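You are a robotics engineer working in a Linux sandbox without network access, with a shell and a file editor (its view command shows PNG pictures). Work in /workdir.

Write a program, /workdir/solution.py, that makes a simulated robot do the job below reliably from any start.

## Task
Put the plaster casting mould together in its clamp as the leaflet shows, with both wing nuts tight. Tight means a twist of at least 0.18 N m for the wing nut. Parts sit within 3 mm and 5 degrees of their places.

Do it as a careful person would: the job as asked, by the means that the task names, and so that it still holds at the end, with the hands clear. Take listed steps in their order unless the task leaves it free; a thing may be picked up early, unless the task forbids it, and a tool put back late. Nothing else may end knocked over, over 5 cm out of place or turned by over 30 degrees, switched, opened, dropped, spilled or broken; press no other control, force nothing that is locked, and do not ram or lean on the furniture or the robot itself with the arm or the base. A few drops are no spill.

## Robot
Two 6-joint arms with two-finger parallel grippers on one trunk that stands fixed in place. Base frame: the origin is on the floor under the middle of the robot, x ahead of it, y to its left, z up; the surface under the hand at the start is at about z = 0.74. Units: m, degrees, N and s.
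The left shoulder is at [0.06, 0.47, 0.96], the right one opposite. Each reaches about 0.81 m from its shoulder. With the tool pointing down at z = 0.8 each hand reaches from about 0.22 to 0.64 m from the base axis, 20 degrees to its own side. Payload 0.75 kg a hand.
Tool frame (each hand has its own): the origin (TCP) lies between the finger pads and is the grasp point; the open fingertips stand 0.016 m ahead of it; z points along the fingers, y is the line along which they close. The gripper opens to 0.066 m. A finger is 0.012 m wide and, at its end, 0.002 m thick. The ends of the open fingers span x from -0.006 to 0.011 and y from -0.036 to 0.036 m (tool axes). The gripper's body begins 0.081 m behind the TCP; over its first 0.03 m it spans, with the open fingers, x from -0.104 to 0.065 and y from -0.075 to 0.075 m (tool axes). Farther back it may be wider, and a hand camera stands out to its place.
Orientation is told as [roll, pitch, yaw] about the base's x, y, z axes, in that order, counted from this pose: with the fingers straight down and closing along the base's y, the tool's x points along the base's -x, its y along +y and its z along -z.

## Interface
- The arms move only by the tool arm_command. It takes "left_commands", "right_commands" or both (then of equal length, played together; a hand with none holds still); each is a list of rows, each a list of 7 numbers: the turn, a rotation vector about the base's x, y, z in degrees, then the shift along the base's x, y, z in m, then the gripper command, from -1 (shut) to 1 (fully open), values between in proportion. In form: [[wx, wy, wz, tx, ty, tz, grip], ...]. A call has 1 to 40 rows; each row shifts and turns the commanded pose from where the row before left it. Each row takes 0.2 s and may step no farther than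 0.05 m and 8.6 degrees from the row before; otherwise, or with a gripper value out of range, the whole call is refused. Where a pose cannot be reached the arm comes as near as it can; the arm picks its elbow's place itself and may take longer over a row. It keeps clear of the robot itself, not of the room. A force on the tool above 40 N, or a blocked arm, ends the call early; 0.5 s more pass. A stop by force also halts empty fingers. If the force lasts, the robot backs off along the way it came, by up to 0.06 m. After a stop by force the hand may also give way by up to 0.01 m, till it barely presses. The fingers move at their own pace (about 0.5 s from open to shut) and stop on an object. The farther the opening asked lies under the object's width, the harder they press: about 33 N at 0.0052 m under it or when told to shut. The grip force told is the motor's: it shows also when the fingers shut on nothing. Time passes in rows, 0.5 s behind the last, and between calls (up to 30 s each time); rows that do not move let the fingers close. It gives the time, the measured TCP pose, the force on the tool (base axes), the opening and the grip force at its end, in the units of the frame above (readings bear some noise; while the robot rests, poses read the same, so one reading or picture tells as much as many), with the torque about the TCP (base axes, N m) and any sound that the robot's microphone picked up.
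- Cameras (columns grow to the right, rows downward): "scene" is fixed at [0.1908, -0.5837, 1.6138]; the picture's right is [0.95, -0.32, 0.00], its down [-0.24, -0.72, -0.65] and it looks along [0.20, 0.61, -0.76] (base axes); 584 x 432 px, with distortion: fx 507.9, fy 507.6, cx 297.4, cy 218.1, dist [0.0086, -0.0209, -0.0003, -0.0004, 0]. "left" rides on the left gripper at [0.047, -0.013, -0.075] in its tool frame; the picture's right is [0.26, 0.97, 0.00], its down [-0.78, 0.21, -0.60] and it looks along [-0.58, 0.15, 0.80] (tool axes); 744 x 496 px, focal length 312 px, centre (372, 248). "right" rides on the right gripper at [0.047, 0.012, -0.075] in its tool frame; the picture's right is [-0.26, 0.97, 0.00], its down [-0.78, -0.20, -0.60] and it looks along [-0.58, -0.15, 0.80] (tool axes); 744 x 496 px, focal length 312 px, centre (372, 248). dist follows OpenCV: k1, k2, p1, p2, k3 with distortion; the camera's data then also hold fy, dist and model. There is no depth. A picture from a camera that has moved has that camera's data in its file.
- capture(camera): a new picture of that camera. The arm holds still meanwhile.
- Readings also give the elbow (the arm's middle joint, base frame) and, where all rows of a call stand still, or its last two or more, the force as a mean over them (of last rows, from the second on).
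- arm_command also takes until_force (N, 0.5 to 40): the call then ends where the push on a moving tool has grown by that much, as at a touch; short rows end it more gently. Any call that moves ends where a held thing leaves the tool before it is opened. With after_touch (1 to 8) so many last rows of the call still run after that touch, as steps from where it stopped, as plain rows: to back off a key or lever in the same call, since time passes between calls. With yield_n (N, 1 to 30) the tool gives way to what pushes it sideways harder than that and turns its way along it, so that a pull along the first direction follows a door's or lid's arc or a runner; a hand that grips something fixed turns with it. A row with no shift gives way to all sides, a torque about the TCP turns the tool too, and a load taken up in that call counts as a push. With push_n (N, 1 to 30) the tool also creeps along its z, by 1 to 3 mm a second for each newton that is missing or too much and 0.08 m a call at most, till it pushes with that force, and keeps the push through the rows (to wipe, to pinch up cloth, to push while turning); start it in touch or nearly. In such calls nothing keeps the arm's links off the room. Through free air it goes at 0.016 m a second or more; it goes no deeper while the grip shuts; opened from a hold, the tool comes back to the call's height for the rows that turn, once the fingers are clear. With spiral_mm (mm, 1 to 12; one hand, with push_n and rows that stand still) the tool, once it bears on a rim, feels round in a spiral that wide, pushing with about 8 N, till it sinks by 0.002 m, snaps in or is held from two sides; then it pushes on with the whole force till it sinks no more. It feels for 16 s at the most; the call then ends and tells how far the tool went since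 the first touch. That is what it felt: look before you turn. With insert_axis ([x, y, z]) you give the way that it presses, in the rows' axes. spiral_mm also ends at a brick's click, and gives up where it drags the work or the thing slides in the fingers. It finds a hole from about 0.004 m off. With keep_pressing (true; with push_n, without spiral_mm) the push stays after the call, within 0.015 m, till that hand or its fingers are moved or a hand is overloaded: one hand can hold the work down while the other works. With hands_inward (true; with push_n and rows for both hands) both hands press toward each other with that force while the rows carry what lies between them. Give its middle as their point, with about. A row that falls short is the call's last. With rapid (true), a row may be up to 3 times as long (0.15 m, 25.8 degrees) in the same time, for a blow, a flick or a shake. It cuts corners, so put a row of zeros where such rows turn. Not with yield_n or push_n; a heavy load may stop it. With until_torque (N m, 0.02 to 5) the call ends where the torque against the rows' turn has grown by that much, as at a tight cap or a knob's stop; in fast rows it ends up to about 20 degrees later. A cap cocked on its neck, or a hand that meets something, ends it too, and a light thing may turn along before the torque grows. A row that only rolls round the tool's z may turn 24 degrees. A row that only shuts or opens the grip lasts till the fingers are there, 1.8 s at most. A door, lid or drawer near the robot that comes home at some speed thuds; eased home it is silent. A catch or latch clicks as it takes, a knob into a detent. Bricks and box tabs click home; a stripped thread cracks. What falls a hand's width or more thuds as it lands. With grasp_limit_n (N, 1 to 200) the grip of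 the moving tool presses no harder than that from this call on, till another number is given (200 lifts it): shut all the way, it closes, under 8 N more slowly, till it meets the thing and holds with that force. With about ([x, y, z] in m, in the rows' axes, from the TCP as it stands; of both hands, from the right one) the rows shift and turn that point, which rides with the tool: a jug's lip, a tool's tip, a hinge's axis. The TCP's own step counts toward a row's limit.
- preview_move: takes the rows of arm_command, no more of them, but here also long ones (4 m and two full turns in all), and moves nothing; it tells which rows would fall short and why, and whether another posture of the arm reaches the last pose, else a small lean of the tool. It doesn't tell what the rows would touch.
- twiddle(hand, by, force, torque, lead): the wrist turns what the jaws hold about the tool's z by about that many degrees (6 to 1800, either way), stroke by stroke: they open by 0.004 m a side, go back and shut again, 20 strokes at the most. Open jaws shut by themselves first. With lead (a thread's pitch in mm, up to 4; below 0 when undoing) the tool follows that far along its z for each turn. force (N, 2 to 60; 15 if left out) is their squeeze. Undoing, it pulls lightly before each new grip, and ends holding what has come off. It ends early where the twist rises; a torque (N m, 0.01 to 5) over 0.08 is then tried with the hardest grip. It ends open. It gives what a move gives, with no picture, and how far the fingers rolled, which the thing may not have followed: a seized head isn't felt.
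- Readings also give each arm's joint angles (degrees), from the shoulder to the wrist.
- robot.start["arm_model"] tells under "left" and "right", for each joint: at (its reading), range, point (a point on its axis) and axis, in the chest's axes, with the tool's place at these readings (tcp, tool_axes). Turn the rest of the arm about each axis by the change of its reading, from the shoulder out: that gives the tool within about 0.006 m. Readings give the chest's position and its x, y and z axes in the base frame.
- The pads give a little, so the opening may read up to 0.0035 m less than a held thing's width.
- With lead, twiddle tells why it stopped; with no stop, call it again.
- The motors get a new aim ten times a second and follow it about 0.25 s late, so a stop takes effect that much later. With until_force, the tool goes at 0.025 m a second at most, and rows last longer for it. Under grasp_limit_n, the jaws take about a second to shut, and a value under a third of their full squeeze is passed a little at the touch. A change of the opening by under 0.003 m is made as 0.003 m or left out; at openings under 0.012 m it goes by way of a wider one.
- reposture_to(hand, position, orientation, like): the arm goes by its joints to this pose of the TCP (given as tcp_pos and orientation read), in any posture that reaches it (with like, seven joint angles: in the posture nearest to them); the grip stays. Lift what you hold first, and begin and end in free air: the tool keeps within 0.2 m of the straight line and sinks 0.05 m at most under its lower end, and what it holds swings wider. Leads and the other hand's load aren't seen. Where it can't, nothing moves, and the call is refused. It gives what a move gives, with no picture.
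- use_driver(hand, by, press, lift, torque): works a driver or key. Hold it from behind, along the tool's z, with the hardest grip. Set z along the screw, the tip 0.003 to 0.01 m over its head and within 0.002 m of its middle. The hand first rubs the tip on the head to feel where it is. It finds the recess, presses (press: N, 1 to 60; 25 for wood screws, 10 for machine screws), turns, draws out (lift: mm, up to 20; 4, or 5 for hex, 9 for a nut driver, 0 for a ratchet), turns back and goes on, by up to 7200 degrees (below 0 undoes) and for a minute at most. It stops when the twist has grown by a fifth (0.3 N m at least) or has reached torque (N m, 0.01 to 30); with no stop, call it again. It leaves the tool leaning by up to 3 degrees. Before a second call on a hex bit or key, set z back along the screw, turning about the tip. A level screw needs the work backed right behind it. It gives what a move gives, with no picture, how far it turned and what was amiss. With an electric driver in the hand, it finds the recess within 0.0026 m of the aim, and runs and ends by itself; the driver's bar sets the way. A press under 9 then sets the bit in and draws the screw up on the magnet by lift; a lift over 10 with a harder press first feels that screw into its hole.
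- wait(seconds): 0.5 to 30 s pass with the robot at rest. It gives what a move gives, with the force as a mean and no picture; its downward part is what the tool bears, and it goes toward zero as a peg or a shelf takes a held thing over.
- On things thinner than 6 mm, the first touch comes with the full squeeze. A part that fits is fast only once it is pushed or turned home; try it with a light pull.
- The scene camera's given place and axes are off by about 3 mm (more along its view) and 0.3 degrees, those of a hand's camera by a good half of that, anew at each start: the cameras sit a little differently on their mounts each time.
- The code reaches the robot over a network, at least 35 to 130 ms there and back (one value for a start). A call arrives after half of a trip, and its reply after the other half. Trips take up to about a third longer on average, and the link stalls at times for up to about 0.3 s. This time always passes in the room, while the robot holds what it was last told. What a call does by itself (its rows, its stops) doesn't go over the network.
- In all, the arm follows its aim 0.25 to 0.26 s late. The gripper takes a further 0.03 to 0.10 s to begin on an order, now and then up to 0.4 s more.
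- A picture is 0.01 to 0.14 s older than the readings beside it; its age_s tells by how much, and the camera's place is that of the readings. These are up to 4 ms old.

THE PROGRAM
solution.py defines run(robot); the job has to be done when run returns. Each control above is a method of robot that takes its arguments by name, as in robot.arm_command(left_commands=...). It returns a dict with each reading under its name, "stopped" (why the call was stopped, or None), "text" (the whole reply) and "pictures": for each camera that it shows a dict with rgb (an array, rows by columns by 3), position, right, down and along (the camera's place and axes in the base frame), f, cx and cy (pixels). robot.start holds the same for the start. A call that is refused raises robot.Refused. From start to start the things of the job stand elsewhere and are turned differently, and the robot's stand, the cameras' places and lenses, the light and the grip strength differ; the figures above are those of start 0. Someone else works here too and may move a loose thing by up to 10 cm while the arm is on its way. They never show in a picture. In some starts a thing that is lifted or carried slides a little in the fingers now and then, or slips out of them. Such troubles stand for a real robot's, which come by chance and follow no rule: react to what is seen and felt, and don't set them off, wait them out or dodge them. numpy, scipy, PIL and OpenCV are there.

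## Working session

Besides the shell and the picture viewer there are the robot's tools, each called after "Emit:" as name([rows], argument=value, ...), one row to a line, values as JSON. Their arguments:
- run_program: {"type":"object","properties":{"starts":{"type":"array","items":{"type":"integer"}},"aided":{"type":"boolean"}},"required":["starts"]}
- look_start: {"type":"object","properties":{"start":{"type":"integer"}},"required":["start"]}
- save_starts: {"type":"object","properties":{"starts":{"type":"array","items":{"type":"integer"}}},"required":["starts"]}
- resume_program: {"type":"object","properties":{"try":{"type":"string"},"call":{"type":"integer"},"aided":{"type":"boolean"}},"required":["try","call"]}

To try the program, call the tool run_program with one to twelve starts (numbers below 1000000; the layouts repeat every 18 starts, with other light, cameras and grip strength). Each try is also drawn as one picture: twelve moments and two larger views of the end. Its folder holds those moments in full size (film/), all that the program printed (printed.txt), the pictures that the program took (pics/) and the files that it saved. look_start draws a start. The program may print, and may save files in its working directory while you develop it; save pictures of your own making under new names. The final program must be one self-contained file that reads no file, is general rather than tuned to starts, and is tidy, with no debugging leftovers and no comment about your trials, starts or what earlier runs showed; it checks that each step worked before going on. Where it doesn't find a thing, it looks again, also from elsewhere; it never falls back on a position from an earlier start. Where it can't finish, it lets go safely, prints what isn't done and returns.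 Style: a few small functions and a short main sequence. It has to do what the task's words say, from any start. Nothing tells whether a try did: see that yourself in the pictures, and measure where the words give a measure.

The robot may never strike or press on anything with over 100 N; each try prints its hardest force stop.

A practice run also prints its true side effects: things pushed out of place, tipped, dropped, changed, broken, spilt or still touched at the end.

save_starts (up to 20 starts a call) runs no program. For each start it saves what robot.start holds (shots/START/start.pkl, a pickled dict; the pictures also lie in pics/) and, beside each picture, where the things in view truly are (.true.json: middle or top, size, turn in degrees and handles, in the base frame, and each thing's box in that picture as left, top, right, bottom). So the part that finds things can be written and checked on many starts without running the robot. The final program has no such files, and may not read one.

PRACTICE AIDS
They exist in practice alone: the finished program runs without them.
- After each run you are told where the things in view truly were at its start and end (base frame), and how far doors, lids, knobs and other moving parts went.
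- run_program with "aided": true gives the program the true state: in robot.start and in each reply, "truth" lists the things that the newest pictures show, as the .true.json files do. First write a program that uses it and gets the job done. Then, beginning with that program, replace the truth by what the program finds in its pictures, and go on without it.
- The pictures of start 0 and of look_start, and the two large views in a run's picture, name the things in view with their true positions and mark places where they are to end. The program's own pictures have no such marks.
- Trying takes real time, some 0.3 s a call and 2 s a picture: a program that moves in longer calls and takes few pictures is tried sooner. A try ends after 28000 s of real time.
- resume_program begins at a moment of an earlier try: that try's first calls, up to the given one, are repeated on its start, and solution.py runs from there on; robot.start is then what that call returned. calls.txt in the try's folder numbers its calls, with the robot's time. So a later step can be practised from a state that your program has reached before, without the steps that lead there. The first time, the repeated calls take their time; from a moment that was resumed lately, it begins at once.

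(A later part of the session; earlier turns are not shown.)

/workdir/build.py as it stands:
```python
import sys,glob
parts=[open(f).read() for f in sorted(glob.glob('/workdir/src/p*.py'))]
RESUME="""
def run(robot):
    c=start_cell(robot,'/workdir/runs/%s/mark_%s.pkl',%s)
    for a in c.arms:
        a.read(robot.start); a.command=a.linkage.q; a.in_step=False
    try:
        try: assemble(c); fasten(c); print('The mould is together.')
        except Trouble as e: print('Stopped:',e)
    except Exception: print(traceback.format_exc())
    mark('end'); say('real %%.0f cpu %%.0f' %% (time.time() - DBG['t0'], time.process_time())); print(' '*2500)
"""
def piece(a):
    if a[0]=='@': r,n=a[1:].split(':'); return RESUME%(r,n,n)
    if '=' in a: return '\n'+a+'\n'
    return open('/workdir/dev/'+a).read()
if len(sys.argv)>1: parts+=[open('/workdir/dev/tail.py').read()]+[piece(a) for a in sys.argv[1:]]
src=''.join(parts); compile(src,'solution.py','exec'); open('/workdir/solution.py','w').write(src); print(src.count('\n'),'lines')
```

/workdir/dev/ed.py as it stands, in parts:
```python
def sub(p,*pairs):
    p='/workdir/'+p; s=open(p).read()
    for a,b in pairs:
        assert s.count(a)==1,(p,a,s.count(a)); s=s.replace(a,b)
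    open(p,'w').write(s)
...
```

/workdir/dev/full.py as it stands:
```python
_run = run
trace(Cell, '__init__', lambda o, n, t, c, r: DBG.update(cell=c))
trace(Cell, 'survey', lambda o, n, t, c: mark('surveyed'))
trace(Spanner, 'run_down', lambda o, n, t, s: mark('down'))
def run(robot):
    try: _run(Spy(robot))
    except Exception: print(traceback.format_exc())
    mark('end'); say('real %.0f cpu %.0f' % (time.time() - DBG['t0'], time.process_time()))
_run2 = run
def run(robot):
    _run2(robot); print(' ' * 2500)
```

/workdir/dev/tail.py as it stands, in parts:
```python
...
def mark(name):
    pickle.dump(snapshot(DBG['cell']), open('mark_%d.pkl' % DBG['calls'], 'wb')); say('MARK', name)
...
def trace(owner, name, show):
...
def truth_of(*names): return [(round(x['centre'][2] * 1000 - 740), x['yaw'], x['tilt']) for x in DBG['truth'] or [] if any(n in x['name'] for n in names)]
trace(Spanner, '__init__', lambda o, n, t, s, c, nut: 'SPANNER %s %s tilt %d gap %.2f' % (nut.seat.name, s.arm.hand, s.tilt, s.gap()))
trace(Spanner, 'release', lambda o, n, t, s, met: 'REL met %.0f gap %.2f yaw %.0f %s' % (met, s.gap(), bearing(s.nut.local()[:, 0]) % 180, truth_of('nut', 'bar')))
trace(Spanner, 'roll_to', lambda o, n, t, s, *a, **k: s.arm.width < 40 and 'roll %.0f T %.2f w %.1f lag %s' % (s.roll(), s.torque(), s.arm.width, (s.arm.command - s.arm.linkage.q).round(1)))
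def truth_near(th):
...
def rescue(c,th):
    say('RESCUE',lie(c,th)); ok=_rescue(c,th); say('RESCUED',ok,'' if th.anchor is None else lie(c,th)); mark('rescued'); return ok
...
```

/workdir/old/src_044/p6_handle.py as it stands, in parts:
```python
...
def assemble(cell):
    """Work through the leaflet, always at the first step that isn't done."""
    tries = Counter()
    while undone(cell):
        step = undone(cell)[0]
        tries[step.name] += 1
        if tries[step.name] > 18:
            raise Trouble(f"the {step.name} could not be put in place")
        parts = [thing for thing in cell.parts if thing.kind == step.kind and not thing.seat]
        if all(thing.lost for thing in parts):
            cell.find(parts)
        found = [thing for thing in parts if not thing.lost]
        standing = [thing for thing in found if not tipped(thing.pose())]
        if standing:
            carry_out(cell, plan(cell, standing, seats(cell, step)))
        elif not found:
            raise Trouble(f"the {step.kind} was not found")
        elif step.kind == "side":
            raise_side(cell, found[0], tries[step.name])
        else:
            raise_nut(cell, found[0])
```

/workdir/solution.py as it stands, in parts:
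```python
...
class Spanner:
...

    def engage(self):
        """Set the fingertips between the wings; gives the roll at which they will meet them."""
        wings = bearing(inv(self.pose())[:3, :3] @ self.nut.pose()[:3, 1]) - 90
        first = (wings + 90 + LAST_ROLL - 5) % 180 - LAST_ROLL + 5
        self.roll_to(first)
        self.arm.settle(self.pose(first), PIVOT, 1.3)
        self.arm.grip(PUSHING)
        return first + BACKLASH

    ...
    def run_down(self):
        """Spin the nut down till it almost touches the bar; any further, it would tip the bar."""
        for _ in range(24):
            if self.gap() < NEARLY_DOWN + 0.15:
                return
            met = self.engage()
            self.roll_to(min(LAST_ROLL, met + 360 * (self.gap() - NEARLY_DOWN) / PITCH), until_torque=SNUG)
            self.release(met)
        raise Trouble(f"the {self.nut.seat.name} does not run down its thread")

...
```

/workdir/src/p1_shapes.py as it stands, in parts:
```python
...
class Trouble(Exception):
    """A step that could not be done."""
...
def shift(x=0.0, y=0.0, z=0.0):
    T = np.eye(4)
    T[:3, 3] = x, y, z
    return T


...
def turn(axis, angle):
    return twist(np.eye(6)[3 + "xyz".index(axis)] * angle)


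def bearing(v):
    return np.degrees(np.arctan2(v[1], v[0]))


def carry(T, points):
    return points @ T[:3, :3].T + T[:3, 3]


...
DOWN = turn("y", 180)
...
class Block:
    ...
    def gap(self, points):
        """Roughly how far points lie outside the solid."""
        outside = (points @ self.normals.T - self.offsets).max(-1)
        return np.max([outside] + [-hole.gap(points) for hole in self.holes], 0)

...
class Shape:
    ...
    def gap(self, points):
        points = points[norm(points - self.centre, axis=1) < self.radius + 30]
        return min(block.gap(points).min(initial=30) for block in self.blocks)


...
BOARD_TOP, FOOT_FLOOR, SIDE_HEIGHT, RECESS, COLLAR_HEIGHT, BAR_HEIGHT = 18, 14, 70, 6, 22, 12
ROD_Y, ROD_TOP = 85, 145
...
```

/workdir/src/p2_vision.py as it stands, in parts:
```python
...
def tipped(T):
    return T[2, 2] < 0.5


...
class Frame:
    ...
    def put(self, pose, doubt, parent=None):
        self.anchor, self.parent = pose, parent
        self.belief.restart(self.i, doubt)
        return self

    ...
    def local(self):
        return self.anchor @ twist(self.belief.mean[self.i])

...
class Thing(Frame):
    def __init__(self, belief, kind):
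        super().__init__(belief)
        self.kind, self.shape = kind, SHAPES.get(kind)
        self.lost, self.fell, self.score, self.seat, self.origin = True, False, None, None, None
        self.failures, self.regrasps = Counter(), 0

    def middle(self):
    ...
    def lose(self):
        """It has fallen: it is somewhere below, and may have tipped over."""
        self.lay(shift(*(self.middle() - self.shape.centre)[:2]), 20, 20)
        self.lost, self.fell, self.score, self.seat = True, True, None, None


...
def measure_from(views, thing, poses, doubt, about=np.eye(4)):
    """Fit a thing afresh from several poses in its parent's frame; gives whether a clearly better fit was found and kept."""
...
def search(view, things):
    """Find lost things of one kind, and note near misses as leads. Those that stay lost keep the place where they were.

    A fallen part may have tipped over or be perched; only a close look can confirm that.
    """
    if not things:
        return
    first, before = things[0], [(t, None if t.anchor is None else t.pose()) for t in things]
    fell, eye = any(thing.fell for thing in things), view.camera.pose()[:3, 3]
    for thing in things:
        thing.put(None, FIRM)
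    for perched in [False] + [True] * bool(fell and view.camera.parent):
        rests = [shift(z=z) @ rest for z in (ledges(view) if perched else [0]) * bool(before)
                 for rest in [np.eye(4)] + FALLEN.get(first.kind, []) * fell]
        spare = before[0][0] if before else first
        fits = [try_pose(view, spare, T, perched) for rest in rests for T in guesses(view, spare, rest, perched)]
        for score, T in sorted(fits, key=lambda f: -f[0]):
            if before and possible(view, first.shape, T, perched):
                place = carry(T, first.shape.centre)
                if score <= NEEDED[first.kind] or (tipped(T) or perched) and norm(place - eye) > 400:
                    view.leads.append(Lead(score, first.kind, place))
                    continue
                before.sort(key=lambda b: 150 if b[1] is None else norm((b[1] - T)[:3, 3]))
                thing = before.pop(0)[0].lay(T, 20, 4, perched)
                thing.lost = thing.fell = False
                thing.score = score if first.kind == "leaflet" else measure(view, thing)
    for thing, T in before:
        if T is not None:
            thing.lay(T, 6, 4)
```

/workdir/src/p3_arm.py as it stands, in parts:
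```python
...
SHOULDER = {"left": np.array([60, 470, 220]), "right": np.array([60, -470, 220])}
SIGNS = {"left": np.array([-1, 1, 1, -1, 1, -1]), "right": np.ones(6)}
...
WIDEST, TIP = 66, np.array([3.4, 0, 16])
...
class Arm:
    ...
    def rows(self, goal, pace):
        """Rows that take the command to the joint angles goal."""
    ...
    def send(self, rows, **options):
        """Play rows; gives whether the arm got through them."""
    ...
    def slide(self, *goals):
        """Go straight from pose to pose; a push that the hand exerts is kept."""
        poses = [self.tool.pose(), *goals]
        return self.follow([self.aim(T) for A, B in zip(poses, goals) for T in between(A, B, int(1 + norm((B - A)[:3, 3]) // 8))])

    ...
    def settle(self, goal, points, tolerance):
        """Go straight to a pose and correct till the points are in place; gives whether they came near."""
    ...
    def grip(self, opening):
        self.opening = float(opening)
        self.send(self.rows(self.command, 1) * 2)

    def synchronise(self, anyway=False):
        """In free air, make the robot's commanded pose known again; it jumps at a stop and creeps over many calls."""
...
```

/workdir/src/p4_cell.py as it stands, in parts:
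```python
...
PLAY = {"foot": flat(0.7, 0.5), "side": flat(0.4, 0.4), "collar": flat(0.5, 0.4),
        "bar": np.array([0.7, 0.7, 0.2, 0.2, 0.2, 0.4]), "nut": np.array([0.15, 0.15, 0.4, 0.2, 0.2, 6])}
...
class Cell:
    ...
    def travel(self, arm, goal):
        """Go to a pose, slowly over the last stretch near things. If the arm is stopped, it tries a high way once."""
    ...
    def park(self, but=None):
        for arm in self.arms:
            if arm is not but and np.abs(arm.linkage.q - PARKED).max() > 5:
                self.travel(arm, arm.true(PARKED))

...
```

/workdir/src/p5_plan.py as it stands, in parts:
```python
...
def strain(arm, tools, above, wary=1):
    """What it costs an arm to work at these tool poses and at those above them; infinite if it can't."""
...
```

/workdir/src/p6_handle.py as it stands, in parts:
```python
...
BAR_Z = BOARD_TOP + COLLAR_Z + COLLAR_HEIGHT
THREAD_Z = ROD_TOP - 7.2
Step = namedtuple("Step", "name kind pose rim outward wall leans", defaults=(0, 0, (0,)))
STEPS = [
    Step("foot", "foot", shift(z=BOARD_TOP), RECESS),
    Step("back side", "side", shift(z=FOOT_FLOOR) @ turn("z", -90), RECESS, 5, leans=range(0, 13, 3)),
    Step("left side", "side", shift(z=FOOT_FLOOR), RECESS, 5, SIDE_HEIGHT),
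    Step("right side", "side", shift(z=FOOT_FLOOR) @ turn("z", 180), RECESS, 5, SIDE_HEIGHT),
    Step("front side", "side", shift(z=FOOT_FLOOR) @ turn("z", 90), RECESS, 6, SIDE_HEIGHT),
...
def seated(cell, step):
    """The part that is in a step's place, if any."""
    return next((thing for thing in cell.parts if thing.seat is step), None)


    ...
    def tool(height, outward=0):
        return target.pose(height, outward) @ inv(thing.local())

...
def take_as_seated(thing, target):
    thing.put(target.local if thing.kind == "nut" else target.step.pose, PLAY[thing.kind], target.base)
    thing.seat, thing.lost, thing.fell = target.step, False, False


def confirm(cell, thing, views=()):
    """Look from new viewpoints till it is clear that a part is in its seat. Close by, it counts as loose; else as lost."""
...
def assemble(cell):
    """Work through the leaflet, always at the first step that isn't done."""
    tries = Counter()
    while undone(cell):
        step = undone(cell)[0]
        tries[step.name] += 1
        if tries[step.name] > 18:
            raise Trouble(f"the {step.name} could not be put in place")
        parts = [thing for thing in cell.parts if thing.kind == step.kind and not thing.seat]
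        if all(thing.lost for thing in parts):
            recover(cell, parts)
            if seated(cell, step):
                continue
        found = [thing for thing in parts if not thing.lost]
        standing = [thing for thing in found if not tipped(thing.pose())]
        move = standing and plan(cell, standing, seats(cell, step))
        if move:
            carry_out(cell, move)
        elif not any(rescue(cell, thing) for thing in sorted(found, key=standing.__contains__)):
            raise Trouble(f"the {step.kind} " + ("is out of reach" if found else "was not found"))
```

View /tmp/a.png

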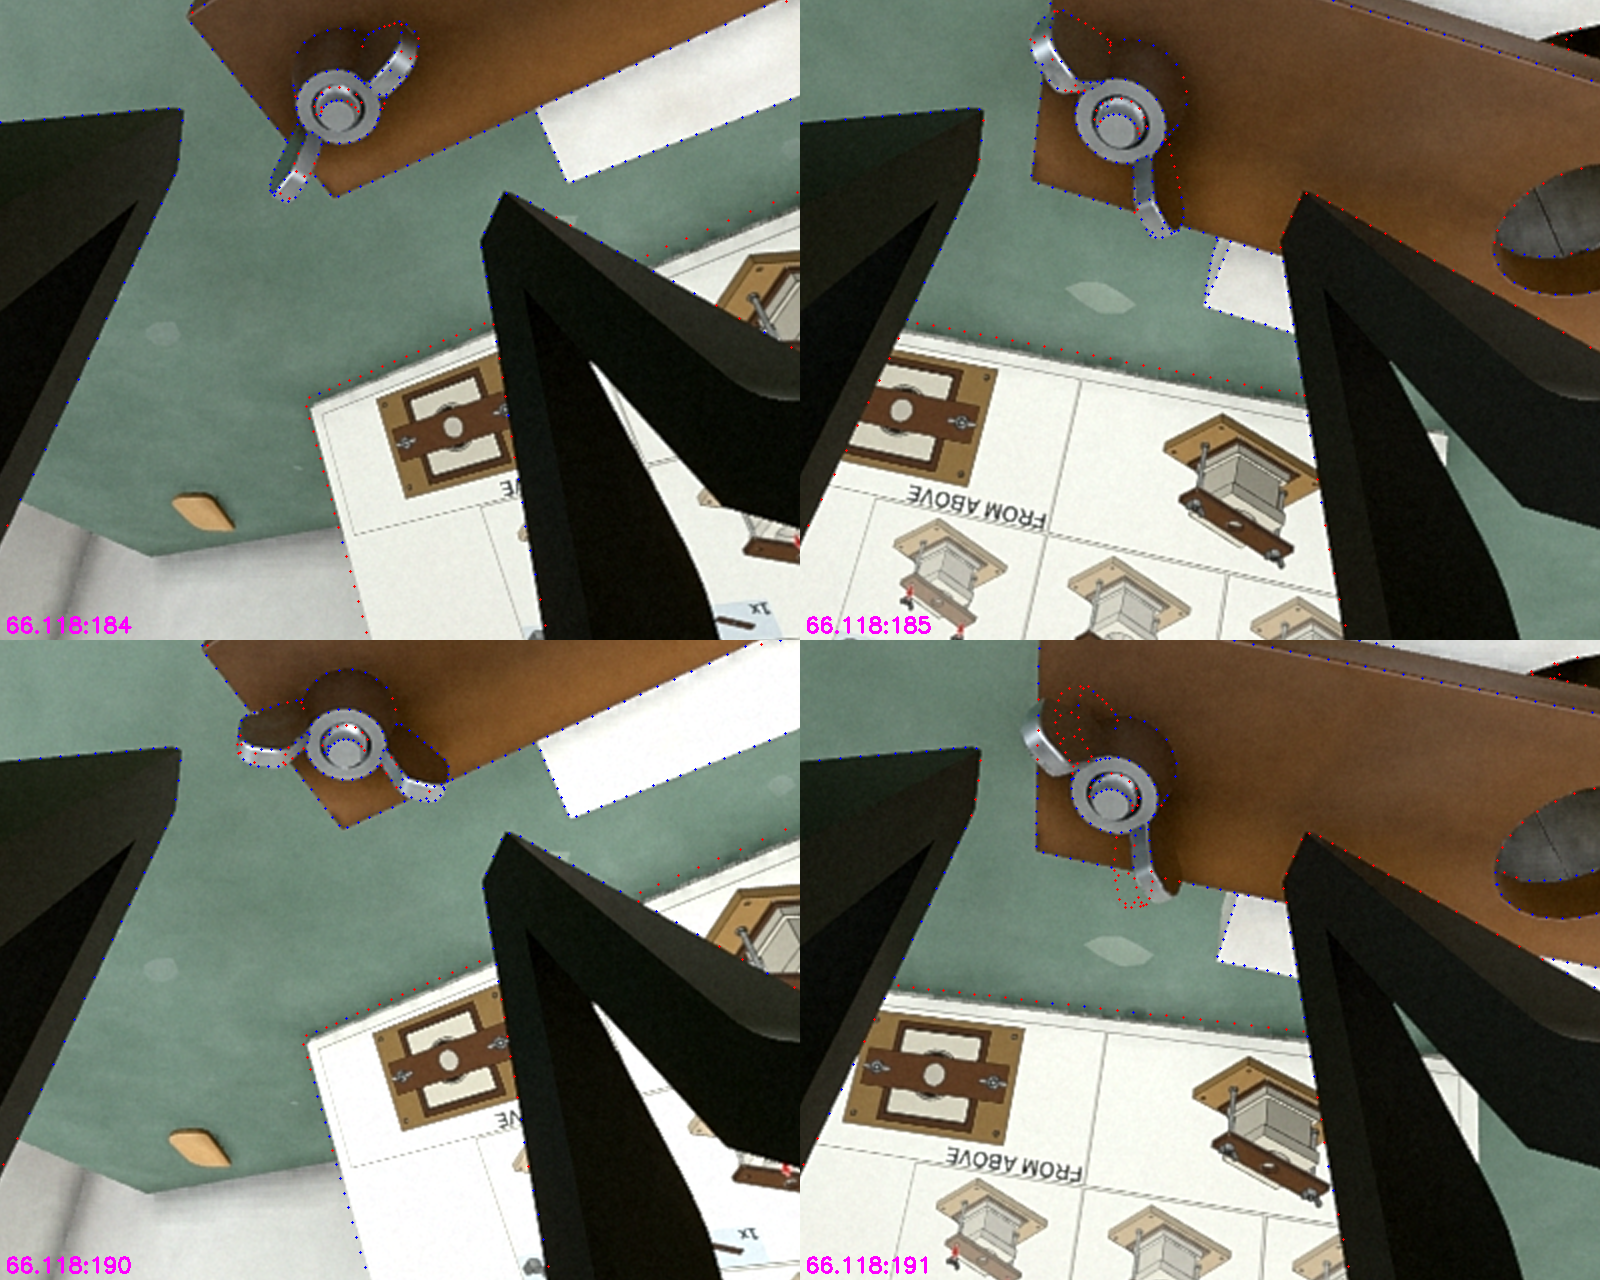

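```bash
cd /workdir; cp -r src old/src_066; cat > src/p7_nuts.py <<'EOF'


# ---------------------------------------------------------------- the wing nuts

PITCH, PUSHING, PASSING, SINK = 1.25, 19, 52, 4
PIVOT = np.array([[0, 0, TIP[2]]])
LAST_ROLL, BACKLASH, LONG_STROKE, SHORT_STROKE = 165, 38, 155, 50
SNUG, TIGHT = 0.3, 0.7


class Spanner:
    """Turns a wing nut by pushing on its wings with both fingertips, which works with a tilted hand too."""

    def __init__(self, cell, nut):
        self.cell, self.nut = cell, nut
        for self.tilt, self.arm in product(range(4, 50, 3), cell.arms):
            if np.isfinite(strain(self.arm, self.pose(), self.pose(raised=True))):
                break
        else:
            raise Trouble(f"the {nut.seat.name} is out of reach")
        cell.park(but=self.arm)
        self.arm.opening = PASSING
        cell.travel(self.arm, self.pose(raised=True))
        self.look()

    def look(self):
        """See where the nut is; it may have turned by any angle."""
        view, nut = self.cell.look(self.arm), self.nut
        if nut.score is not None and nut.score < 0.7:
            measure_from([view], nut, [nut.local() @ turn("z", a) for a in range(0, 180, 15)], PLAY["nut"])
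            if nut.score < 0.2:
                raise Trouble(f"the {nut.seat.name} is not to be seen on its rod")

    def pose(self, roll=0, raised=False):
        point = self.nut.pose()[:3, 3] + [0, 0, 6 + self.tilt / 12 + raised * (20 + 0.4 * self.tilt)]
        return (shift(*point) @ turn("z", bearing(point - SHOULDER[self.arm.hand])) @ turn("y", -self.tilt) @ DOWN
                @ turn("z", roll) @ shift(*-PIVOT[0]))

    def roll(self):
        return SIGNS[self.arm.hand][5] * self.arm.linkage.q[5]

    def roll_to(self, roll, **options):
        goal = np.r_[self.arm.command[:5], SIGNS[self.arm.hand][5] * roll]
        self.arm.send(self.arm.rows(goal, 1), **options)

    def torque(self):
        return -self.arm.tool.pose()[:3, 2] @ self.arm.reply[self.arm.hand + "_torque"]

    def engage(self, stroke):
        """Set the fingertips between the wings, with room for a stroke; gives the roll at which they will meet them."""
        wings = bearing(inv(self.pose())[:3, :3] @ self.nut.pose()[:3, 1]) - 90
        last = min(90 - stroke / 2, LAST_ROLL - stroke - BACKLASH)
        first = max(last - (last - wings - 90) % 180, -LAST_ROLL)
        self.roll_to(first)
        self.arm.settle(self.pose(first), PIVOT, 1.3)
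        self.arm.grip(PUSHING)
        return first + BACKLASH

    def release(self, met):
        """Rise clear of the wings and see how far the nut has turned; gives that angle."""
        nut, pushed = self.nut, max(0, self.roll() - met)
        before = bearing(nut.local()[:, 0])
        nut.put(nut.seat.pose @ shift(z=-PITCH * (nut.turned + pushed) / 360) @ turn("z", before - pushed),
                PLAY["nut"], self.cell.clamp)
        self.arm.opening = PASSING
        self.arm.slide(self.pose(self.roll() - 8, raised=True))
        self.arm.synchronise()
        self.look()
        turned = (before - bearing(nut.local()[:, 0]) - pushed / 2 + 90) % 180 - 90 + pushed / 2
        nut.turned += turned
        return turned

    def to_go(self):
        """How far the nut has to turn till it meets the bar."""
        return 360 * THREAD / PITCH - self.nut.turned

    def run_down(self):
        """Spin the nut down till it almost touches the bar; any further, it would tip the bar."""
        for _ in range(36):
            if self.to_go() < 45:
                return
            stroke = min(LONG_STROKE, self.to_go() - 20)
            met = self.engage(stroke)
            self.roll_to(met + stroke, until_torque=SNUG)
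            self.release(met)
        raise Trouble(f"the {self.nut.seat.name} does not run down its thread")

    def tighten(self):
        """Make one short stroke in small steps; gives whether the nut held out against it."""
        met = self.engage(SHORT_STROKE)
        self.arm.slide(shift(z=-SINK) @ self.arm.tool.pose())
        for roll in np.arange(met, met + SHORT_STROKE + 1, 5):
            self.roll_to(roll)
            held = self.torque() > TIGHT
            if held or self.arm.reply["stopped"]:
                break
        return self.release(met) < 10 or held


def fasten(cell):
    """Run both nuts down, then tighten them in turn till neither gives any more; gives whether that worked."""
    left, right = (seated(cell, step) for step in STEPS[-2:])
    try:
        for nut in (left, right):
            Spanner(cell, nut).run_down()
        for nut in (right, left) * 4:
            Spanner(cell, nut).tighten()
    except Trouble as trouble:
        print(f"Trying again, since {trouble}.")
        confirm(cell, nut)
        return False
    return True
EOF
cd dev; python - <<'EOF'
from ed import *
sub('src/p6_handle.py',
 ("THREAD_Z = ROD_TOP - 7.2\n","THREAD = 7.5\nTHREAD_Z = BAR_Z + BAR_HEIGHT + THREAD\n"),
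 ("    thing.seat, thing.lost, thing.fell = target.step, False, False\n","    thing.seat, thing.lost, thing.fell, thing.turned = target.step, False, False, 0\n"),
 ("""        elif not any(rescue(cell, thing) for thing in sorted(found, key=standing.__contains__)):
            raise Trouble(f"the {step.kind} " + ("is out of reach" if found else "was not found"))
""","""        elif not found:
            raise Trouble(f"the {step.kind} was not found")
        elif not any(rescue(cell, thing) for thing in sorted(found, key=standing.__contains__)):
            tries[step.name] += 6
            for thing in found:
                thing.lose()
"""))
sub('src/p2_vision.py',
 ("        self.failures, self.regrasps = Counter(), 0\n","        self.failures, self.regrasps, self.turned = Counter(), 0, 0\n"),
 ("""    fell, eye = any(thing.fell for thing in things), view.camera.pose()[:3, 3]
""","""    fell, eye = any(thing.fell for thing in things), view.camera.pose()[:3, 3]
    moved = fell or any(T is not None for _, T in before)
"""),
 ("(tipped(T) or perched) and norm(place - eye) > 400","moved and norm(place - eye) > 400"),
 ("    A fallen part may have tipped over or be perched; only a close look can confirm that.\n","    A fallen part may have tipped over or be perched. Only a close look can confirm where a part has got to.\n"))
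sub('dev/tail.py',
 ("'SPANNER %s %s tilt %d gap %.2f' % (nut.seat.name, s.arm.hand, s.tilt, s.gap()))","'SPANNER %s %s tilt %d gap %.2f count %d' % (nut.seat.name, s.arm.hand, s.tilt, s.nut.local()[2, 3] - 130, nut.turned))"),
 ("'REL met %.0f gap %.2f yaw %.0f %s' % (met, s.gap(), bearing(s.nut.local()[:, 0]) % 180, truth_of('nut', 'bar')))","'REL met %.0f gap %.2f yaw %.0f turned %.0f count %.0f %s' % (met, s.nut.local()[2, 3] - 130, bearing(s.nut.local()[:, 0]) % 180, o, s.nut.turned, truth_of('nut', 'bar')))"),
 ("lag %s' % (s.roll(), s.torque(), s.arm.width, (s.arm.command - s.arm.linkage.q).round(1)))","lag %s at %s' % (s.roll(), s.torque(), s.arm.width, (s.arm.command - s.arm.linkage.q).round(1), carry(s.arm.tool.pose(), PIVOT[0]) - s.nut.pose()[:3, 3]))"))
EOF
grep -n "MARK placed" ../runs/062_start109/printed.txt | tail -2;  grep -n "MARK placed" ../runs/066_start118/printed.txt | tail -1; python t25.py 62.109; cat ed.py
```

```text
308:[409 805s] MARK placed
335:[442 874s] MARK placed
344:[463 910s] MARK placed
062_start109 | R 1827+1830=3657(0.23) 1827+1993=3820(0.25P) | L 2008+1993=4001(0.14) 2188+1993=4181(0.16) 2283+1993=4276(0.65) | R 2283+2293=4576(0.47) 2284+2292=4576(0.52) | L 2313+2292=4605(0.72) 

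def sub(p,*pairs):
    p='/workdir/'+p; s=open(p).read()
    for a,b in pairs:
        assert s.count(a)==1,(p,a,s.count(a)); s=s.replace(a,b)
    open(p,'w').write(s)
def cut(p,a,b,new):
    p='/workdir/'+p; s=open(p).read(); i=s.index(a); j=s.index(b,i) if b else len(s); open(p,'w').write(s[:i]+new+s[j:])
```

```bash
cd /workdir/dev; python - <<'EOF'
from ed import *
sub('src/p7_nuts.py',
 ("""    def engage(self, stroke):
        \"\"\"Set the fingertips between the wings, with room for a stroke; gives the roll at which they will meet them.\"\"\"
""","""    def engage(self):
        \"\"\"Set the fingertips between the wings; gives the roll at which they will meet them.\"\"\"
"""),
 ("""        last = min(90 - stroke / 2, LAST_ROLL - stroke - BACKLASH)
        first = max(last - (last - wings - 90) % 180, -LAST_ROLL)
""","""        first = (wings + 90 + LAST_ROLL) % 180 - LAST_ROLL
"""),
 ("""            stroke = min(LONG_STROKE, self.to_go() - 20)
            met = self.engage(stroke)
            self.roll_to(met + stroke, until_torque=SNUG)
""","""            met = self.engage()
            self.roll_to(min(LAST_ROLL, met + min(LONG_STROKE, self.to_go() - 20)), until_torque=SNUG)
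"""),
 ("self.engage(SHORT_STROKE)","self.engage()"))
sub('dev/tail.py',("trace(Spanner, 'release',","trace(Spanner, 'run_down', lambda o, n, t, s: mark('down'))\ntrace(Spanner, 'release',"))
sub('dev/full.py',("trace(Spanner, 'run_down', lambda o, n, t, s: mark('down'))\n",""))
EOF
cd ..; python build.py @062_start109:442
```

```text
1990 lines
```

Emit:
resume_program(try="062_start109", call=442, aided=true)

```text
start 109: the program ran to its end; ended at 1500 s after 437 calls; force stops 1, the hardest at 40 N; side effects: none; picture: runs/068_start109/film.png
truly, at the start (base frame, m): mould foot middle [0.481, 0.252, 0.754], turned 154.0 degrees; mould side middle [0.579, -0.138, 0.775], turned -86.0 degrees; mould side middle [0.432, -0.034, 0.775], turned 154.0 degrees; mould side middle [0.567, -0.354, 0.775], turned 164.0 degrees; mould side middle [0.323, -0.118, 0.775], turned -125.0 degrees; pouring collar middle [0.476, 0.444, 0.751], turned 51.0 degrees; clamp bar middle [0.661, 0.426, 0.746], turned 56.0 degrees; wing nut middle [0.597, -0.271, 0.75], turned 16.0 degrees; wing nut middle [0.445, 0.037, 0.75], turned 45.0 degrees
truly, at the end (base frame, m): mould foot middle [0.585, 0.05, 0.772], turned 90.0 degrees; mould side middle [0.555, 0.05, 0.807], turned -90.0 degrees; mould side middle [0.586, 0.019, 0.807], turned 0.0 degrees; mould side middle [0.586, 0.08, 0.807], turned 179.0 degrees; pouring collar middle [0.586, 0.049, 0.847], turned -91.0 degrees; clamp bar middle [0.585, 0.051, 0.864], turned -91.0 degrees; wing nut middle [0.585, -0.035, 0.88], turned -128.0 degrees; wing nut middle [0.585, 0.135, 0.88], turned 12.0 degrees; leaflet middle [0.875, 0.056, 0.873], turned -79.0 degrees
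```

```bash
cd /workdir/dev; python t25.py 68; grep -v "look\|settle" ../runs/068_start109/printed.txt | cut -c1-170 | head -230
```

```text
068_start109 | R 2138+2168=4306(0.22) | L 2178+2168=4346(0.36) | R 2177+2219=4396(0.35) | L 2206+2219=4425(0.74) | R 2206+2241=4447(0.28) | L 2206+2241=4447(0.81) | R 2206+2243=4449(1.07) | L 2207+2243=4450(0.80) 

[448 886s] SPANNER left wing nut left tilt 13 gap 8.07 count 0
[453 894s] roll 101 T 0.07 w 18.7 lag [-0.4 -1.9 -0.6  0.  -0.3 -0.3] at [-1.6 -0.7  9. ]
[455 895s] REL met -54 gap 7.32 yaw 180 turned 150 count 150 [(124, -90.0, 0), (148, -45.0, 0), (147, -90.0, 0)]
[462 906s] roll 71 T 0.10 w 18.7 lag [-0.4 -1.2 -0.1 -0.1 -0.8 -0.6] at [-0.6 -2.7  7.4]
[464 907s] REL met -83 gap 6.72 yaw 29 turned 150 count 300 [(124, -90.0, 0), (148, -45.0, 0), (147, 119.0, 0)]
[470 917s] roll 41 T 0.07 w 19.1 lag [-0.2 -1.7 -0.7  0.  -0.  -1.1] at [-1.1 -2.   6.8]
[472 919s] REL met -113 gap 6.51 yaw 61 turned 148 count 448 [(124, -90.0, 0), (148, -45.0, 0), (146, -29.0, 0)]
[477 926s] roll 164 T 0.08 w 18.7 lag [ 0.2 -1.9 -0.2 -0.1 -0.2 -0.7] at [0.3 0.9 7.2]
[479 928s] REL met 34 gap 5.85 yaw 110 turned 131 count 580 [(124, -90.0, 0), (148, -45.0, 0), (146, -160.0, 0)]
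[484 937s] roll 140 T 0.04 w 18.7 lag [-0.6 -1.6 -0.7 -0.2  0.1 -0.6] at [-8.  -8.7 11.8]
[486 938s] REL met -15 gap 5.63 yaw 28 turned 82 count 662 [(124, -90.0, 0), (148, -45.0, 0), (145, 118.0, 0)]
[491 949s] roll 43 T 0.10 w 18.7 lag [ 0.3 -0.6 -0.6 -0.2  0.1 -0.8] at [ 1.1 -3.9 12.3]
[493 951s] REL met -112 gap 5.30 yaw 61 turned 147 count 808 [(124, -90.0, 0), (148, -45.0, 0), (145, -29.0, 0)]
[499 959s] roll 164 T 0.08 w 19.1 lag [ 0.2 -2.  -0.4  0.1  0.4 -0.7] at [1.4 1.  7. ]
[501 960s] REL met 35 gap 4.53 yaw 112 turned 129 count 937 [(124, -90.0, 0), (148, -45.0, 0), (144, -157.0, 0)]
[507 970s] roll 137 T 0.05 w 18.3 lag [ 0.5 -1.3  0.2  0.2  0.1 -0.9] at [1.  0.8 1.9]
[509 971s] REL met -18 gap 4.03 yaw 133 turned 159 count 1096 [(124, -90.0, 0), (148, -45.0, 0), (144, 43.0, 0)]
[514 980s] roll 116 T 0.07 w 19.5 lag [-0.2 -1.8 -1.  -0.1  0.  -0.7] at [-2.4 -2.3  9.9]
[516 982s] REL met -38 gap 3.54 yaw 163 turned 150 count 1246 [(124, -90.0, 0), (148, -45.0, 0), (143, -106.0, 0)]
[520 990s] roll 87 T 0.10 w 19.5 lag [-0.4 -1.3 -0.4 -0.1 -0.5 -0.6] at [-2.6 -1.  14.6]
[522 992s] REL met -67 gap 2.80 yaw 19 turned 145 count 1391 [(124, -90.0, 0), (148, -45.0, 0), (143, 109.0, 0)]
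[528 1001s] roll 52 T 0.06 w 19.1 lag [ 0.2 -1.1 -0.4  0.2 -0.  -0.8] at [-1.  -1.5  3.6]
[530 1003s] REL met -102 gap 2.19 yaw 48 turned 151 count 1541 [(124, -90.0, 0), (148, -45.0, 0), (142, -42.0, 0)]
[534 1009s] roll 164 T 0.06 w 18.7 lag [ 0.4 -1.6 -0.6  0.2 -0.2 -0.9] at [-0.6  1.5 11.4]
[536 1010s] REL met 48 gap 1.68 yaw 115 turned 113 count 1654 [(124, -90.0, 0), (148, -45.0, 0), (142, -155.0, 0)]
[541 1020s] roll 134 T 0.03 w 19.1 lag [ 0.3 -1.3 -1.3 -0.  -0.  -0.6] at [-2.2  2.3 10.4]
[543 1021s] REL met -20 gap 1.06 yaw 150 turned 146 count 1800 [(124, -90.0, 0), (148, -45.0, 0), (141, 60.0, 0)]
[548 1030s] roll 100 T 0.09 w 19.1 lag [-0.  -1.8 -1.   0.1  0.4 -0.7] at [-2.4 -0.9  8.7]
[550 1031s] REL met -54 gap 0.50 yaw 1 turned 149 count 1949 [(124, -90.0, 0), (148, -45.0, 0), (141, -89.0, 0)]
[555 1041s] roll 70 T 0.10 w 20.3 lag [-0.5 -0.6 -1.5 -0.2  0.9 -0.7] at [-0.3 -2.2  6. ]
[557 1042s] REL met -84 gap 0.05 yaw 32 turned 149 count 2098 [(124, -90.0, 0), (148, -45.0, 0), (140, 122.0, 0)]
[564 1052s] roll -74 T 0.09 w 19.1 lag [ 0.6 -1.5  0.9  0.3 -1.  -0.4] at [2.7 1.5 8. ]
[566 1053s] REL met -115 gap 0.36 yaw 171 turned 41 count 2139 [(124, -90.0, 0), (148, -45.0, 0), (140, 81.0, 0)]
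[566 1053s] MARK down
[571 1065s] SPANNER right wing nut right tilt 31 gap 7.58 count 0
[576 1074s] roll 98 T 0.18 w 18.7 lag [ 0.7 -0.7  0.2  0.3 -1.1  0.7] at [ 6.4 -9.1 11.9]
[578 1075s] REL met -56 gap 7.55 yaw 131 turned 93 count 93 [(124, -90.0, 0), (147, -138.0, 0), (140, 81.0, 0)]
[585 1086s] STOPPED stopped in row 8 (right hand): the force on the tool passed its limit at 40 N (the readings are from after the stop); the commanded pose is now the me
[585 1086s] roll 151 T -0.03 w 18.7 lag [0. 0. 0. 0. 0. 0.] at [  2.9 -12.9  11.4]
[588 1088s] REL met 36 gap 6.54 yaw 63 turned 69 count 162 [(124, -90.0, 0), (147, 153.0, 0), (140, 81.0, 0)]
[593 1098s] roll 82 T 0.12 w 18.3 lag [ 0.1 -1.4 -0.2  0.1  0.4  0.7] at [ 3.4  2.5 19.7]
[595 1099s] REL met -72 gap 7.18 yaw 146 turned 96 count 258 [(124, -90.0, 0), (147, 56.0, 0), (140, 81.0, 0)]
[601 1109s] roll 164 T 0.13 w 19.5 lag [-0.2 -1.5 -1.3 -0.2 -1.1  0.8] at [-4.3 -6.1 11.3]
[603 1110s] REL met 18 gap 6.20 yaw 57 turned 89 count 348 [(124, -90.0, 0), (146, -33.0, 0), (140, 81.0, 0)]
[611 1123s] roll 87 T 0.10 w 19.1 lag [ 0.9 -2.  -0.7  0.3 -0.5  1. ] at [ 2.  -3.8 10.3]
[613 1124s] REL met -67 gap 6.40 yaw 86 turned 151 count 498 [(124, -91.0, 0), (146, 176.0, 0), (140, 81.0, 0)]
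[621 1137s] roll 61 T 0.04 w 19.1 lag [ 0.1 -1.3 -0.2  0.2  0.8 -0.1] at [ 7.6  0.9 22.6]
[623 1138s] REL met -94 gap 5.97 yaw 126 turned 140 count 639 [(124, -91.0, 0), (145, 36.0, 0), (140, 81.0, 0)]
[628 1146s] roll 164 T 0.10 w 17.9 lag [-0.7 -1.9 -0.3 -0.3  0.2  0.6] at [-1.5  2.5 11.4]
[630 1147s] REL met 42 gap 4.91 yaw 15 turned 111 count 750 [(124, -91.0, 0), (145, -75.0, 0), (140, 81.0, 0)]
[635 1156s] roll 124 T 0.14 w 19.9 lag [ 0.2 -0.9 -0.6  0.2 -0.2  0.8] at [-0.9 -0.1  4.9]
[637 1157s] REL met -31 gap 4.81 yaw 54 turned 141 count 891 [(124, -91.0, 0), (145, 144.0, 0), (140, 81.0, 0)]
[642 1168s] roll 91 T 0.12 w 19.1 lag [ 0.9 -0.6  0.8  0.3  0.1  0.4] at [10.6 -5.3 17.1]
[644 1169s] REL met -64 gap 4.69 yaw 115 turned 118 count 1009 [(124, -91.0, 0), (144, 26.0, 0), (140, 81.0, 0)]
[649 1179s] roll 29 T 0.17 w 17.5 lag [-0.1 -0.4 -0.   0.2  0.9  0.7] at [ 6.8  4.2 18.7]
[651 1180s] REL met -126 gap 3.80 yaw 151 turned 144 count 1154 [(124, -91.0, 0), (144, -119.0, 0), (140, 81.0, 0)]
[657 1189s] roll 164 T 0.14 w 18.7 lag [-0.5 -1.7 -0.2 -0.6 -0.2  1.2] at [-1.8  3.6 11.3]
[659 1190s] REL met 13 gap 3.02 yaw 20 turned 131 count 1284 [(124, -90.0, 0), (143, 110.0, 0), (140, 81.0, 0)]
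[664 1201s] roll 119 T 0.12 w 19.9 lag [ 0.4 -0.7 -0.5 -0.1 -0.8  0.5] at [-0.6  0.5  4. ]
[666 1202s] REL met -36 gap 3.37 yaw 58 turned 142 count 1427 [(124, -91.0, 0), (143, -32.0, 0), (140, 81.0, 0)]
[672 1212s] STOPPED stopped in row 4 (right hand): the held thing left the tool; the commanded pose is now the measured one
[672 1212s] roll -30 T -0.11 w 18.7 lag [0. 0. 0. 0. 0. 0.] at [ 1.3  6.4 10.3]
[675 1214s] REL met -68 gap 2.53 yaw 12 turned 46 count 1472 [(124, -91.0, 0), (143, -77.0, 0), (140, 81.0, 0)]
[683 1226s] roll 126 T 0.10 w 18.7 lag [-0.9  0.1 -0.3 -0.3 -0.1  0.5] at [-0.6 -0.5  6.4]
[685 1227s] REL met -28 gap 2.24 yaw 43 turned 149 count 1621 [(124, -91.0, 0), (142, 133.0, 0), (140, 81.0, 0)]
[690 1236s] roll 99 T 0.09 w 19.9 lag [ 0.3 -0.7 -0.3  0.3 -0.5  0.6] at [ 0.5 -2.3  4.5]
[692 1238s] REL met -55 gap 1.53 yaw 80 turned 144 count 1765 [(124, -91.0, 0), (142, -11.0, 0), (140, 81.0, 0)]
[697 1247s] STOPPED stopped in row 7 (right hand): the torque grew by the amount asked; the commanded pose is now the measured one
[697 1247s] roll -4 T -0.05 w 17.9 lag [0. 0. 0. 0. 0. 0.] at [ 0.7  7.9 16. ]
[700 1249s] REL met -88 gap 1.08 yaw 8 turned 72 count 1837 [(124, -91.0, 0), (141, -82.0, 0), (140, 81.0, 0)]
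[707 1259s] roll 130 T 0.14 w 18.3 lag [-0.5  0.4  0.1 -0.2 -0.6  1. ] at [-0.2  2.   5.7]
[709 1261s] REL met -24 gap 0.65 yaw 38 turned 149 count 1986 [(124, -91.0, 0), (141, 128.0, 0), (140, 81.0, 0)]
[714 1270s] roll 102 T 0.15 w 19.5 lag [ 0.6 -0.5 -0.5  0.4 -0.6  0.7] at [ 1.6 -3.8  5.6]
[716 1272s] REL met -51 gap 0.27 yaw 64 turned 154 count 2140 [(124, -91.0, 0), (140, -26.0, 0), (140, 81.0, 0)]
[716 1272s] MARK down
[719 1285s] SPANNER right wing nut right tilt 28 gap 0.28 count 2140
[726 1294s] roll -75 T 0.22 w 20.7 lag [ 0.9 -0.6 -0.5  0.7 -0.7  0.8] at [ 4.8 -6.   5.1]
[727 1296s] STOPPED stopped in row 1 (right hand): the held thing left the tool; the commanded pose is now the measured one
[727 1296s] roll -69 T 0.00 w 18.3 lag [0. 0. 0. 0. 0. 0.] at [ 5.7 -8.2  5.7]
[730 1298s] REL met -74 gap -0.22 yaw 38 turned 26 count 2167 [(124, -91.0, 0), (140, -53.0, 0), (140, 81.0, 0)]
[735 1312s] SPANNER left wing nut left tilt 13 gap 0.12 count 2138
[740 1318s] roll -76 T 0.12 w 19.9 lag [-0.1 -1.7 -1.   0.2  0.7 -0.7] at [2.7 2.4 3.1]
[741 1319s] roll -71 T 0.18 w 20.3 lag [ 0.  -1.7 -0.9  0.2  0.7 -0.6] at [3.5 2.9 3.9]
[742 1320s] roll -66 T 0.16 w 20.3 lag [ 0.1 -1.5 -1.   0.1  0.9 -0.3] at [4.1 3.3 4.8]
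[743 1321s] roll -61 T 0.07 w 19.9 lag [ 0.3 -1.6 -0.7  0.   0.6 -0.5] at [4.9 4.6 5.9]
[744 1322s] roll -55 T 0.04 w 19.1 lag [ 0.2 -1.6 -0.5  0.1  0.4 -0.3] at [4.6 3.7 6.9]
[745 1323s] roll -51 T 0.16 w 19.1 lag [ 0.2 -1.5 -0.7  0.1  0.7 -0.5] at [5.1 3.8 7.3]
[746 1324s] roll -46 T 0.21 w 19.5 lag [ 0.2 -1.5 -0.5  0.   0.8 -0.6] at [5.9 3.4 7.7]
[747 1325s] roll -41 T 0.23 w 19.9 lag [ 0.3 -1.5 -0.7 -0.   1.  -0.6] at [6.4 3.3 8.1]
[748 1325s] roll -36 T 0.30 w 20.3 lag [ 0.2 -1.5 -0.5  0.   0.9 -0.9] at [6.4 3.  8.7]
[749 1326s] roll -31 T 0.32 w 20.3 lag [ 0.2 -1.5 -0.5  0.   1.  -0.8] at [6.8 2.7 9.1]
[750 1327s] roll -26 T 0.36 w 20.3 lag [ 0.2 -1.5 -0.5 -0.1  1.2 -1. ] at [7.4 2.2 9.3]
[752 1328s] REL met -75 gap -0.10 yaw 132 turned 40 count 2178 [(124, -91.0, 0), (140, -53.0, 0), (140, 41.0, 0)]
[757 1341s] SPANNER right wing nut right tilt 28 gap 0.14 count 2166
[767 1351s] roll -51 T 0.29 w 20.3 lag [-0.2  0.5  0.5  0.2 -0.9  1. ] at [ 0.9 -3.5  6.1]
[768 1352s] roll -46 T 0.35 w 20.3 lag [-0.2  0.5  0.4  0.2 -0.8  1. ] at [ 0.8 -3.9  5.9]
[769 1353s] roll -41 T 0.31 w 20.3 lag [-0.2  0.7  0.2  0.2 -0.8  0.9] at [ 0.5 -4.   6. ]
[770 1354s] roll -36 T 0.25 w 19.9 lag [-0.2  0.8 -0.   0.1 -0.6  0.7] at [ 0.4 -3.9  5.9]
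[771 1354s] roll -31 T 0.28 w 20.3 lag [-0.2  0.7  0.1  0.2 -0.8  0.5] at [ 0.2 -4.2  5.8]
[772 1355s] roll -26 T 0.27 w 20.3 lag [-0.2  0.8 -0.1  0.2 -0.7  0.6] at [ 0.1 -4.3  5.5]
[773 1356s] roll -21 T 0.27 w 20.3 lag [-0.2  0.8 -0.1  0.1 -0.8  0.8] at [-0.1 -4.5  5.6]
[774 1357s] roll -16 T 0.18 w 20.3 lag [-0.2  0.9 -0.3  0.1 -0.7  0.2] at [-0.5 -4.5  5.2]
[775 1358s] roll -11 T 0.22 w 19.9 lag [-0.3  0.8 -0.3  0.2 -0.7  0.2] at [-1.  -3.9  4.9]
[776 1359s] roll -6 T 0.28 w 19.9 lag [-0.3  0.7 -0.1 -0.1 -0.8  0.9] at [-1.2 -3.6  4.7]
[777 1359s] roll -1 T 0.14 w 20.3 lag [-0.3  0.7 -0.2 -0.2 -0.5  0.6] at [-1.1 -2.7  4.2]
[779 1361s] REL met -50 gap 0.38 yaw 166 turned 51 count 2218 [(124, -91.0, 0), (140, -104.0, 0), (140, 42.0, 0)]
[784 1374s] SPANNER left wing nut left tilt 13 gap -0.14 count 2178
[791 1382s] roll -37 T 0.30 w 21.1 lag [ 0.1 -2.4  0.3  0.   0.1 -0.6] at [ 1.9 -1.2  3.9]
[792 1384s] roll -33 T 0.37 w 21.5 lag [ 0.  -2.4  0.4  0.1  0.3 -1.1] at [ 2.9 -1.7  4.5]
[793 1384s] roll -28 T 0.50 w 21.5 lag [ 0.  -2.4  0.6  0.1  0.3 -1.3] at [ 3.6 -2.1  5.7]
[794 1385s] roll -23 T 0.54 w 21.5 lag [ 0.  -2.2  0.3  0.1  0.6 -1.4] at [ 3.6 -2.4  6.1]
[795 1386s] roll -18 T 0.62 w 21.1 lag [ 0.1 -2.1  0.1 -0.   0.8 -1.6] at [ 3.6 -2.5  6.4]
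[796 1387s] roll -13 T 0.57 w 21.1 lag [ 0.1 -2.  -0.1 -0.1  0.9 -1.3] at [ 3.4 -2.8  6.7]
[797 1388s] roll -8 T 0.66 w 20.7 lag [ 0.1 -1.8 -0.4 -0.3  1.2 -1.4] at [ 3.3 -2.9  6.7]
[798 1389s] roll -3 T 0.67 w 20.7 lag [ 0.1 -1.8 -0.4 -0.3  1.1 -1.7] at [ 3.1 -3.   7. ]
[799 1390s] roll 2 T 0.74 w 21.5 lag [ 0.  -1.7 -0.3 -0.3  0.8 -1.5] at [ 2.1 -3.2  7.8]
[801 1391s] REL met -37 gap -0.22 yaw 103 turned 28 count 2206 [(124, -91.0, 0), (140, -104.0, 0), (140, 13.0, 0)]
[806 1404s] SPANNER right wing nut right tilt 28 gap 0.28 count 2218
[815 1413s] roll -3 T 0.18 w 19.9 lag [-0.  -1.1 -0.4 -0.1 -0.2  0.9] at [-1.1 -2.4  6.4]
[816 1414s] roll 2 T 0.17 w 20.7 lag [-0.  -1.2 -0.3  0.   0.4  0.7] at [ 0.4 -1.1  6.1]
[817 1415s] roll 7 T 0.20 w 21.1 lag [-0.  -1.2 -0.5  0.1  0.4  0.6] at [ 0.3 -1.7  5.6]
[818 1417s] roll 12 T 0.18 w 21.5 lag [ 0.  -1.1 -0.7 -0.1  0.3  0.5] at [-0.2 -2.5  5.1]
[819 1418s] roll 17 T 0.26 w 21.1 lag [ 0.  -1.2 -0.5 -0.1  0.1  0.8] at [-0.5 -2.5  5.1]
[820 1418s] roll 22 T 0.18 w 21.1 lag [ 0.  -1.2 -0.4 -0.1  0.   0.6] at [-0.6 -2.3  5.2]
[821 1420s] roll 27 T 0.28 w 21.1 lag [-0.  -1.2 -0.5  0.2  0.2  0.8] at [-0.1 -2.2  5.4]
[822 1420s] roll 32 T 0.28 w 21.5 lag [-0.1 -1.3 -0.2  0.3 -0.1  0.6] at [-0.3 -2.2  5.8]
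[823 1421s] roll 37 T 0.25 w 21.5 lag [-0.  -1.2 -0.3  0.1  0.   0.8] at [-0.  -2.3  6.3]
[824 1422s] roll 42 T 0.26 w 21.5 lag [-0.  -1.2 -0.2  0.1 -0.1  0.9] at [ 0.1 -2.5  6.5]
[825 1423s] roll 46 T 0.26 w 21.5 lag [-0.  -1.3 -0.1  0.1 -0.2  1. ] at [ 0.1 -2.5  6.5]
[827 1424s] REL met -3 gap -0.20 yaw 144 turned 23 count 2241 [(124, -91.0, 0), (140, -126.0, 0), (140, 13.0, 0)]
[832 1438s] SPANNER left wing nut left tilt 13 gap -0.21 count 2206
[840 1447s] roll -9 T 0.22 w 20.7 lag [-0.2 -1.  -0.2 -0.2  0.2 -0.8] at [ 0.6 -1.2  2.9]
[841 1448s] roll -4 T 0.33 w 21.5 lag [-0.3 -0.9 -0.4 -0.2  0.6 -0.8] at [ 0.9 -2.3  3.3]
[842 1449s] roll 1 T 0.34 w 21.8 lag [-0.4 -0.9 -0.3 -0.2  0.8 -0.6] at [ 1.3 -3.3  3.8]
[843 1450s] roll 5 T 0.81 w 23.0 lag [-0.4 -0.8 -0.4 -0.3  0.9 -1.9] at [ 1.  -3.8  3.7]
[845 1451s] REL met -9 gap -0.10 yaw 103 turned 1 count 2207 [(124, -91.0, 0), (140, -126.0, 0), (140, 13.0, 0)]
[850 1464s] SPANNER right wing nut right tilt 28 gap -0.03 count 2241
[858 1472s] roll 22 T 0.08 w 19.5 lag [-0.3 -1.3  0.2  0.  -1.   0.2] at [ 0.7 -0.1  6.9]
[859 1473s] roll 26 T 0.09 w 19.1 lag [-0.3 -1.1 -0.4  0.1  0.2  0.6] at [2.2 0.8 6.2]
[860 1474s] roll 32 T 0.41 w 17.5 lag [-0.2 -1.2  0.  -0.  -0.3  0.4] at [2.8 0.3 7.4]
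[861 1475s] roll 35 T 1.07 w 17.9 lag [-0.2 -1.1 -0.2 -0.   0.   2.4] at [3.3 0.1 7.6]
[863 1476s] REL met 22 gap -0.30 yaw 142 turned 1 count 2242 [(124, -91.0, 0), (140, -128.0, 0), (140, 13.0, 0)]
[868 1489s] SPANNER left wing nut left tilt 13 gap 0.11 count 2207
[874 1496s] roll -8 T 0.12 w 19.9 lag [-0.5 -0.8 -0.5 -0.2  0.4 -0.6] at [ 0.4 -1.7  4.2]
[875 1497s] roll -4 T 0.29 w 20.7 lag [-0.5 -1.1  0.  -0.2  0.2 -1.2] at [ 1.2 -2.4  4.4]
[876 1498s] roll 1 T 0.45 w 21.5 lag [-0.5 -1.2  0.1 -0.3  0.4 -1.2] at [ 1.7 -3.4  4.4]
[877 1499s] roll 5 T 0.80 w 22.6 lag [-0.5 -1.2  0.1 -0.4  0.2 -2. ] at [ 0.8 -3.6  4.5]
[879 1500s] REL met -8 gap -0.20 yaw 102 turned 1 count 2208 [(124, -91.0, 0), (140, -128.0, 0), (140, 12.0, 0)]
The mould is together.
[879 1500s] MARK end
[879 1500s] real 1335 cpu 54
                                                                                                                                                                          
```

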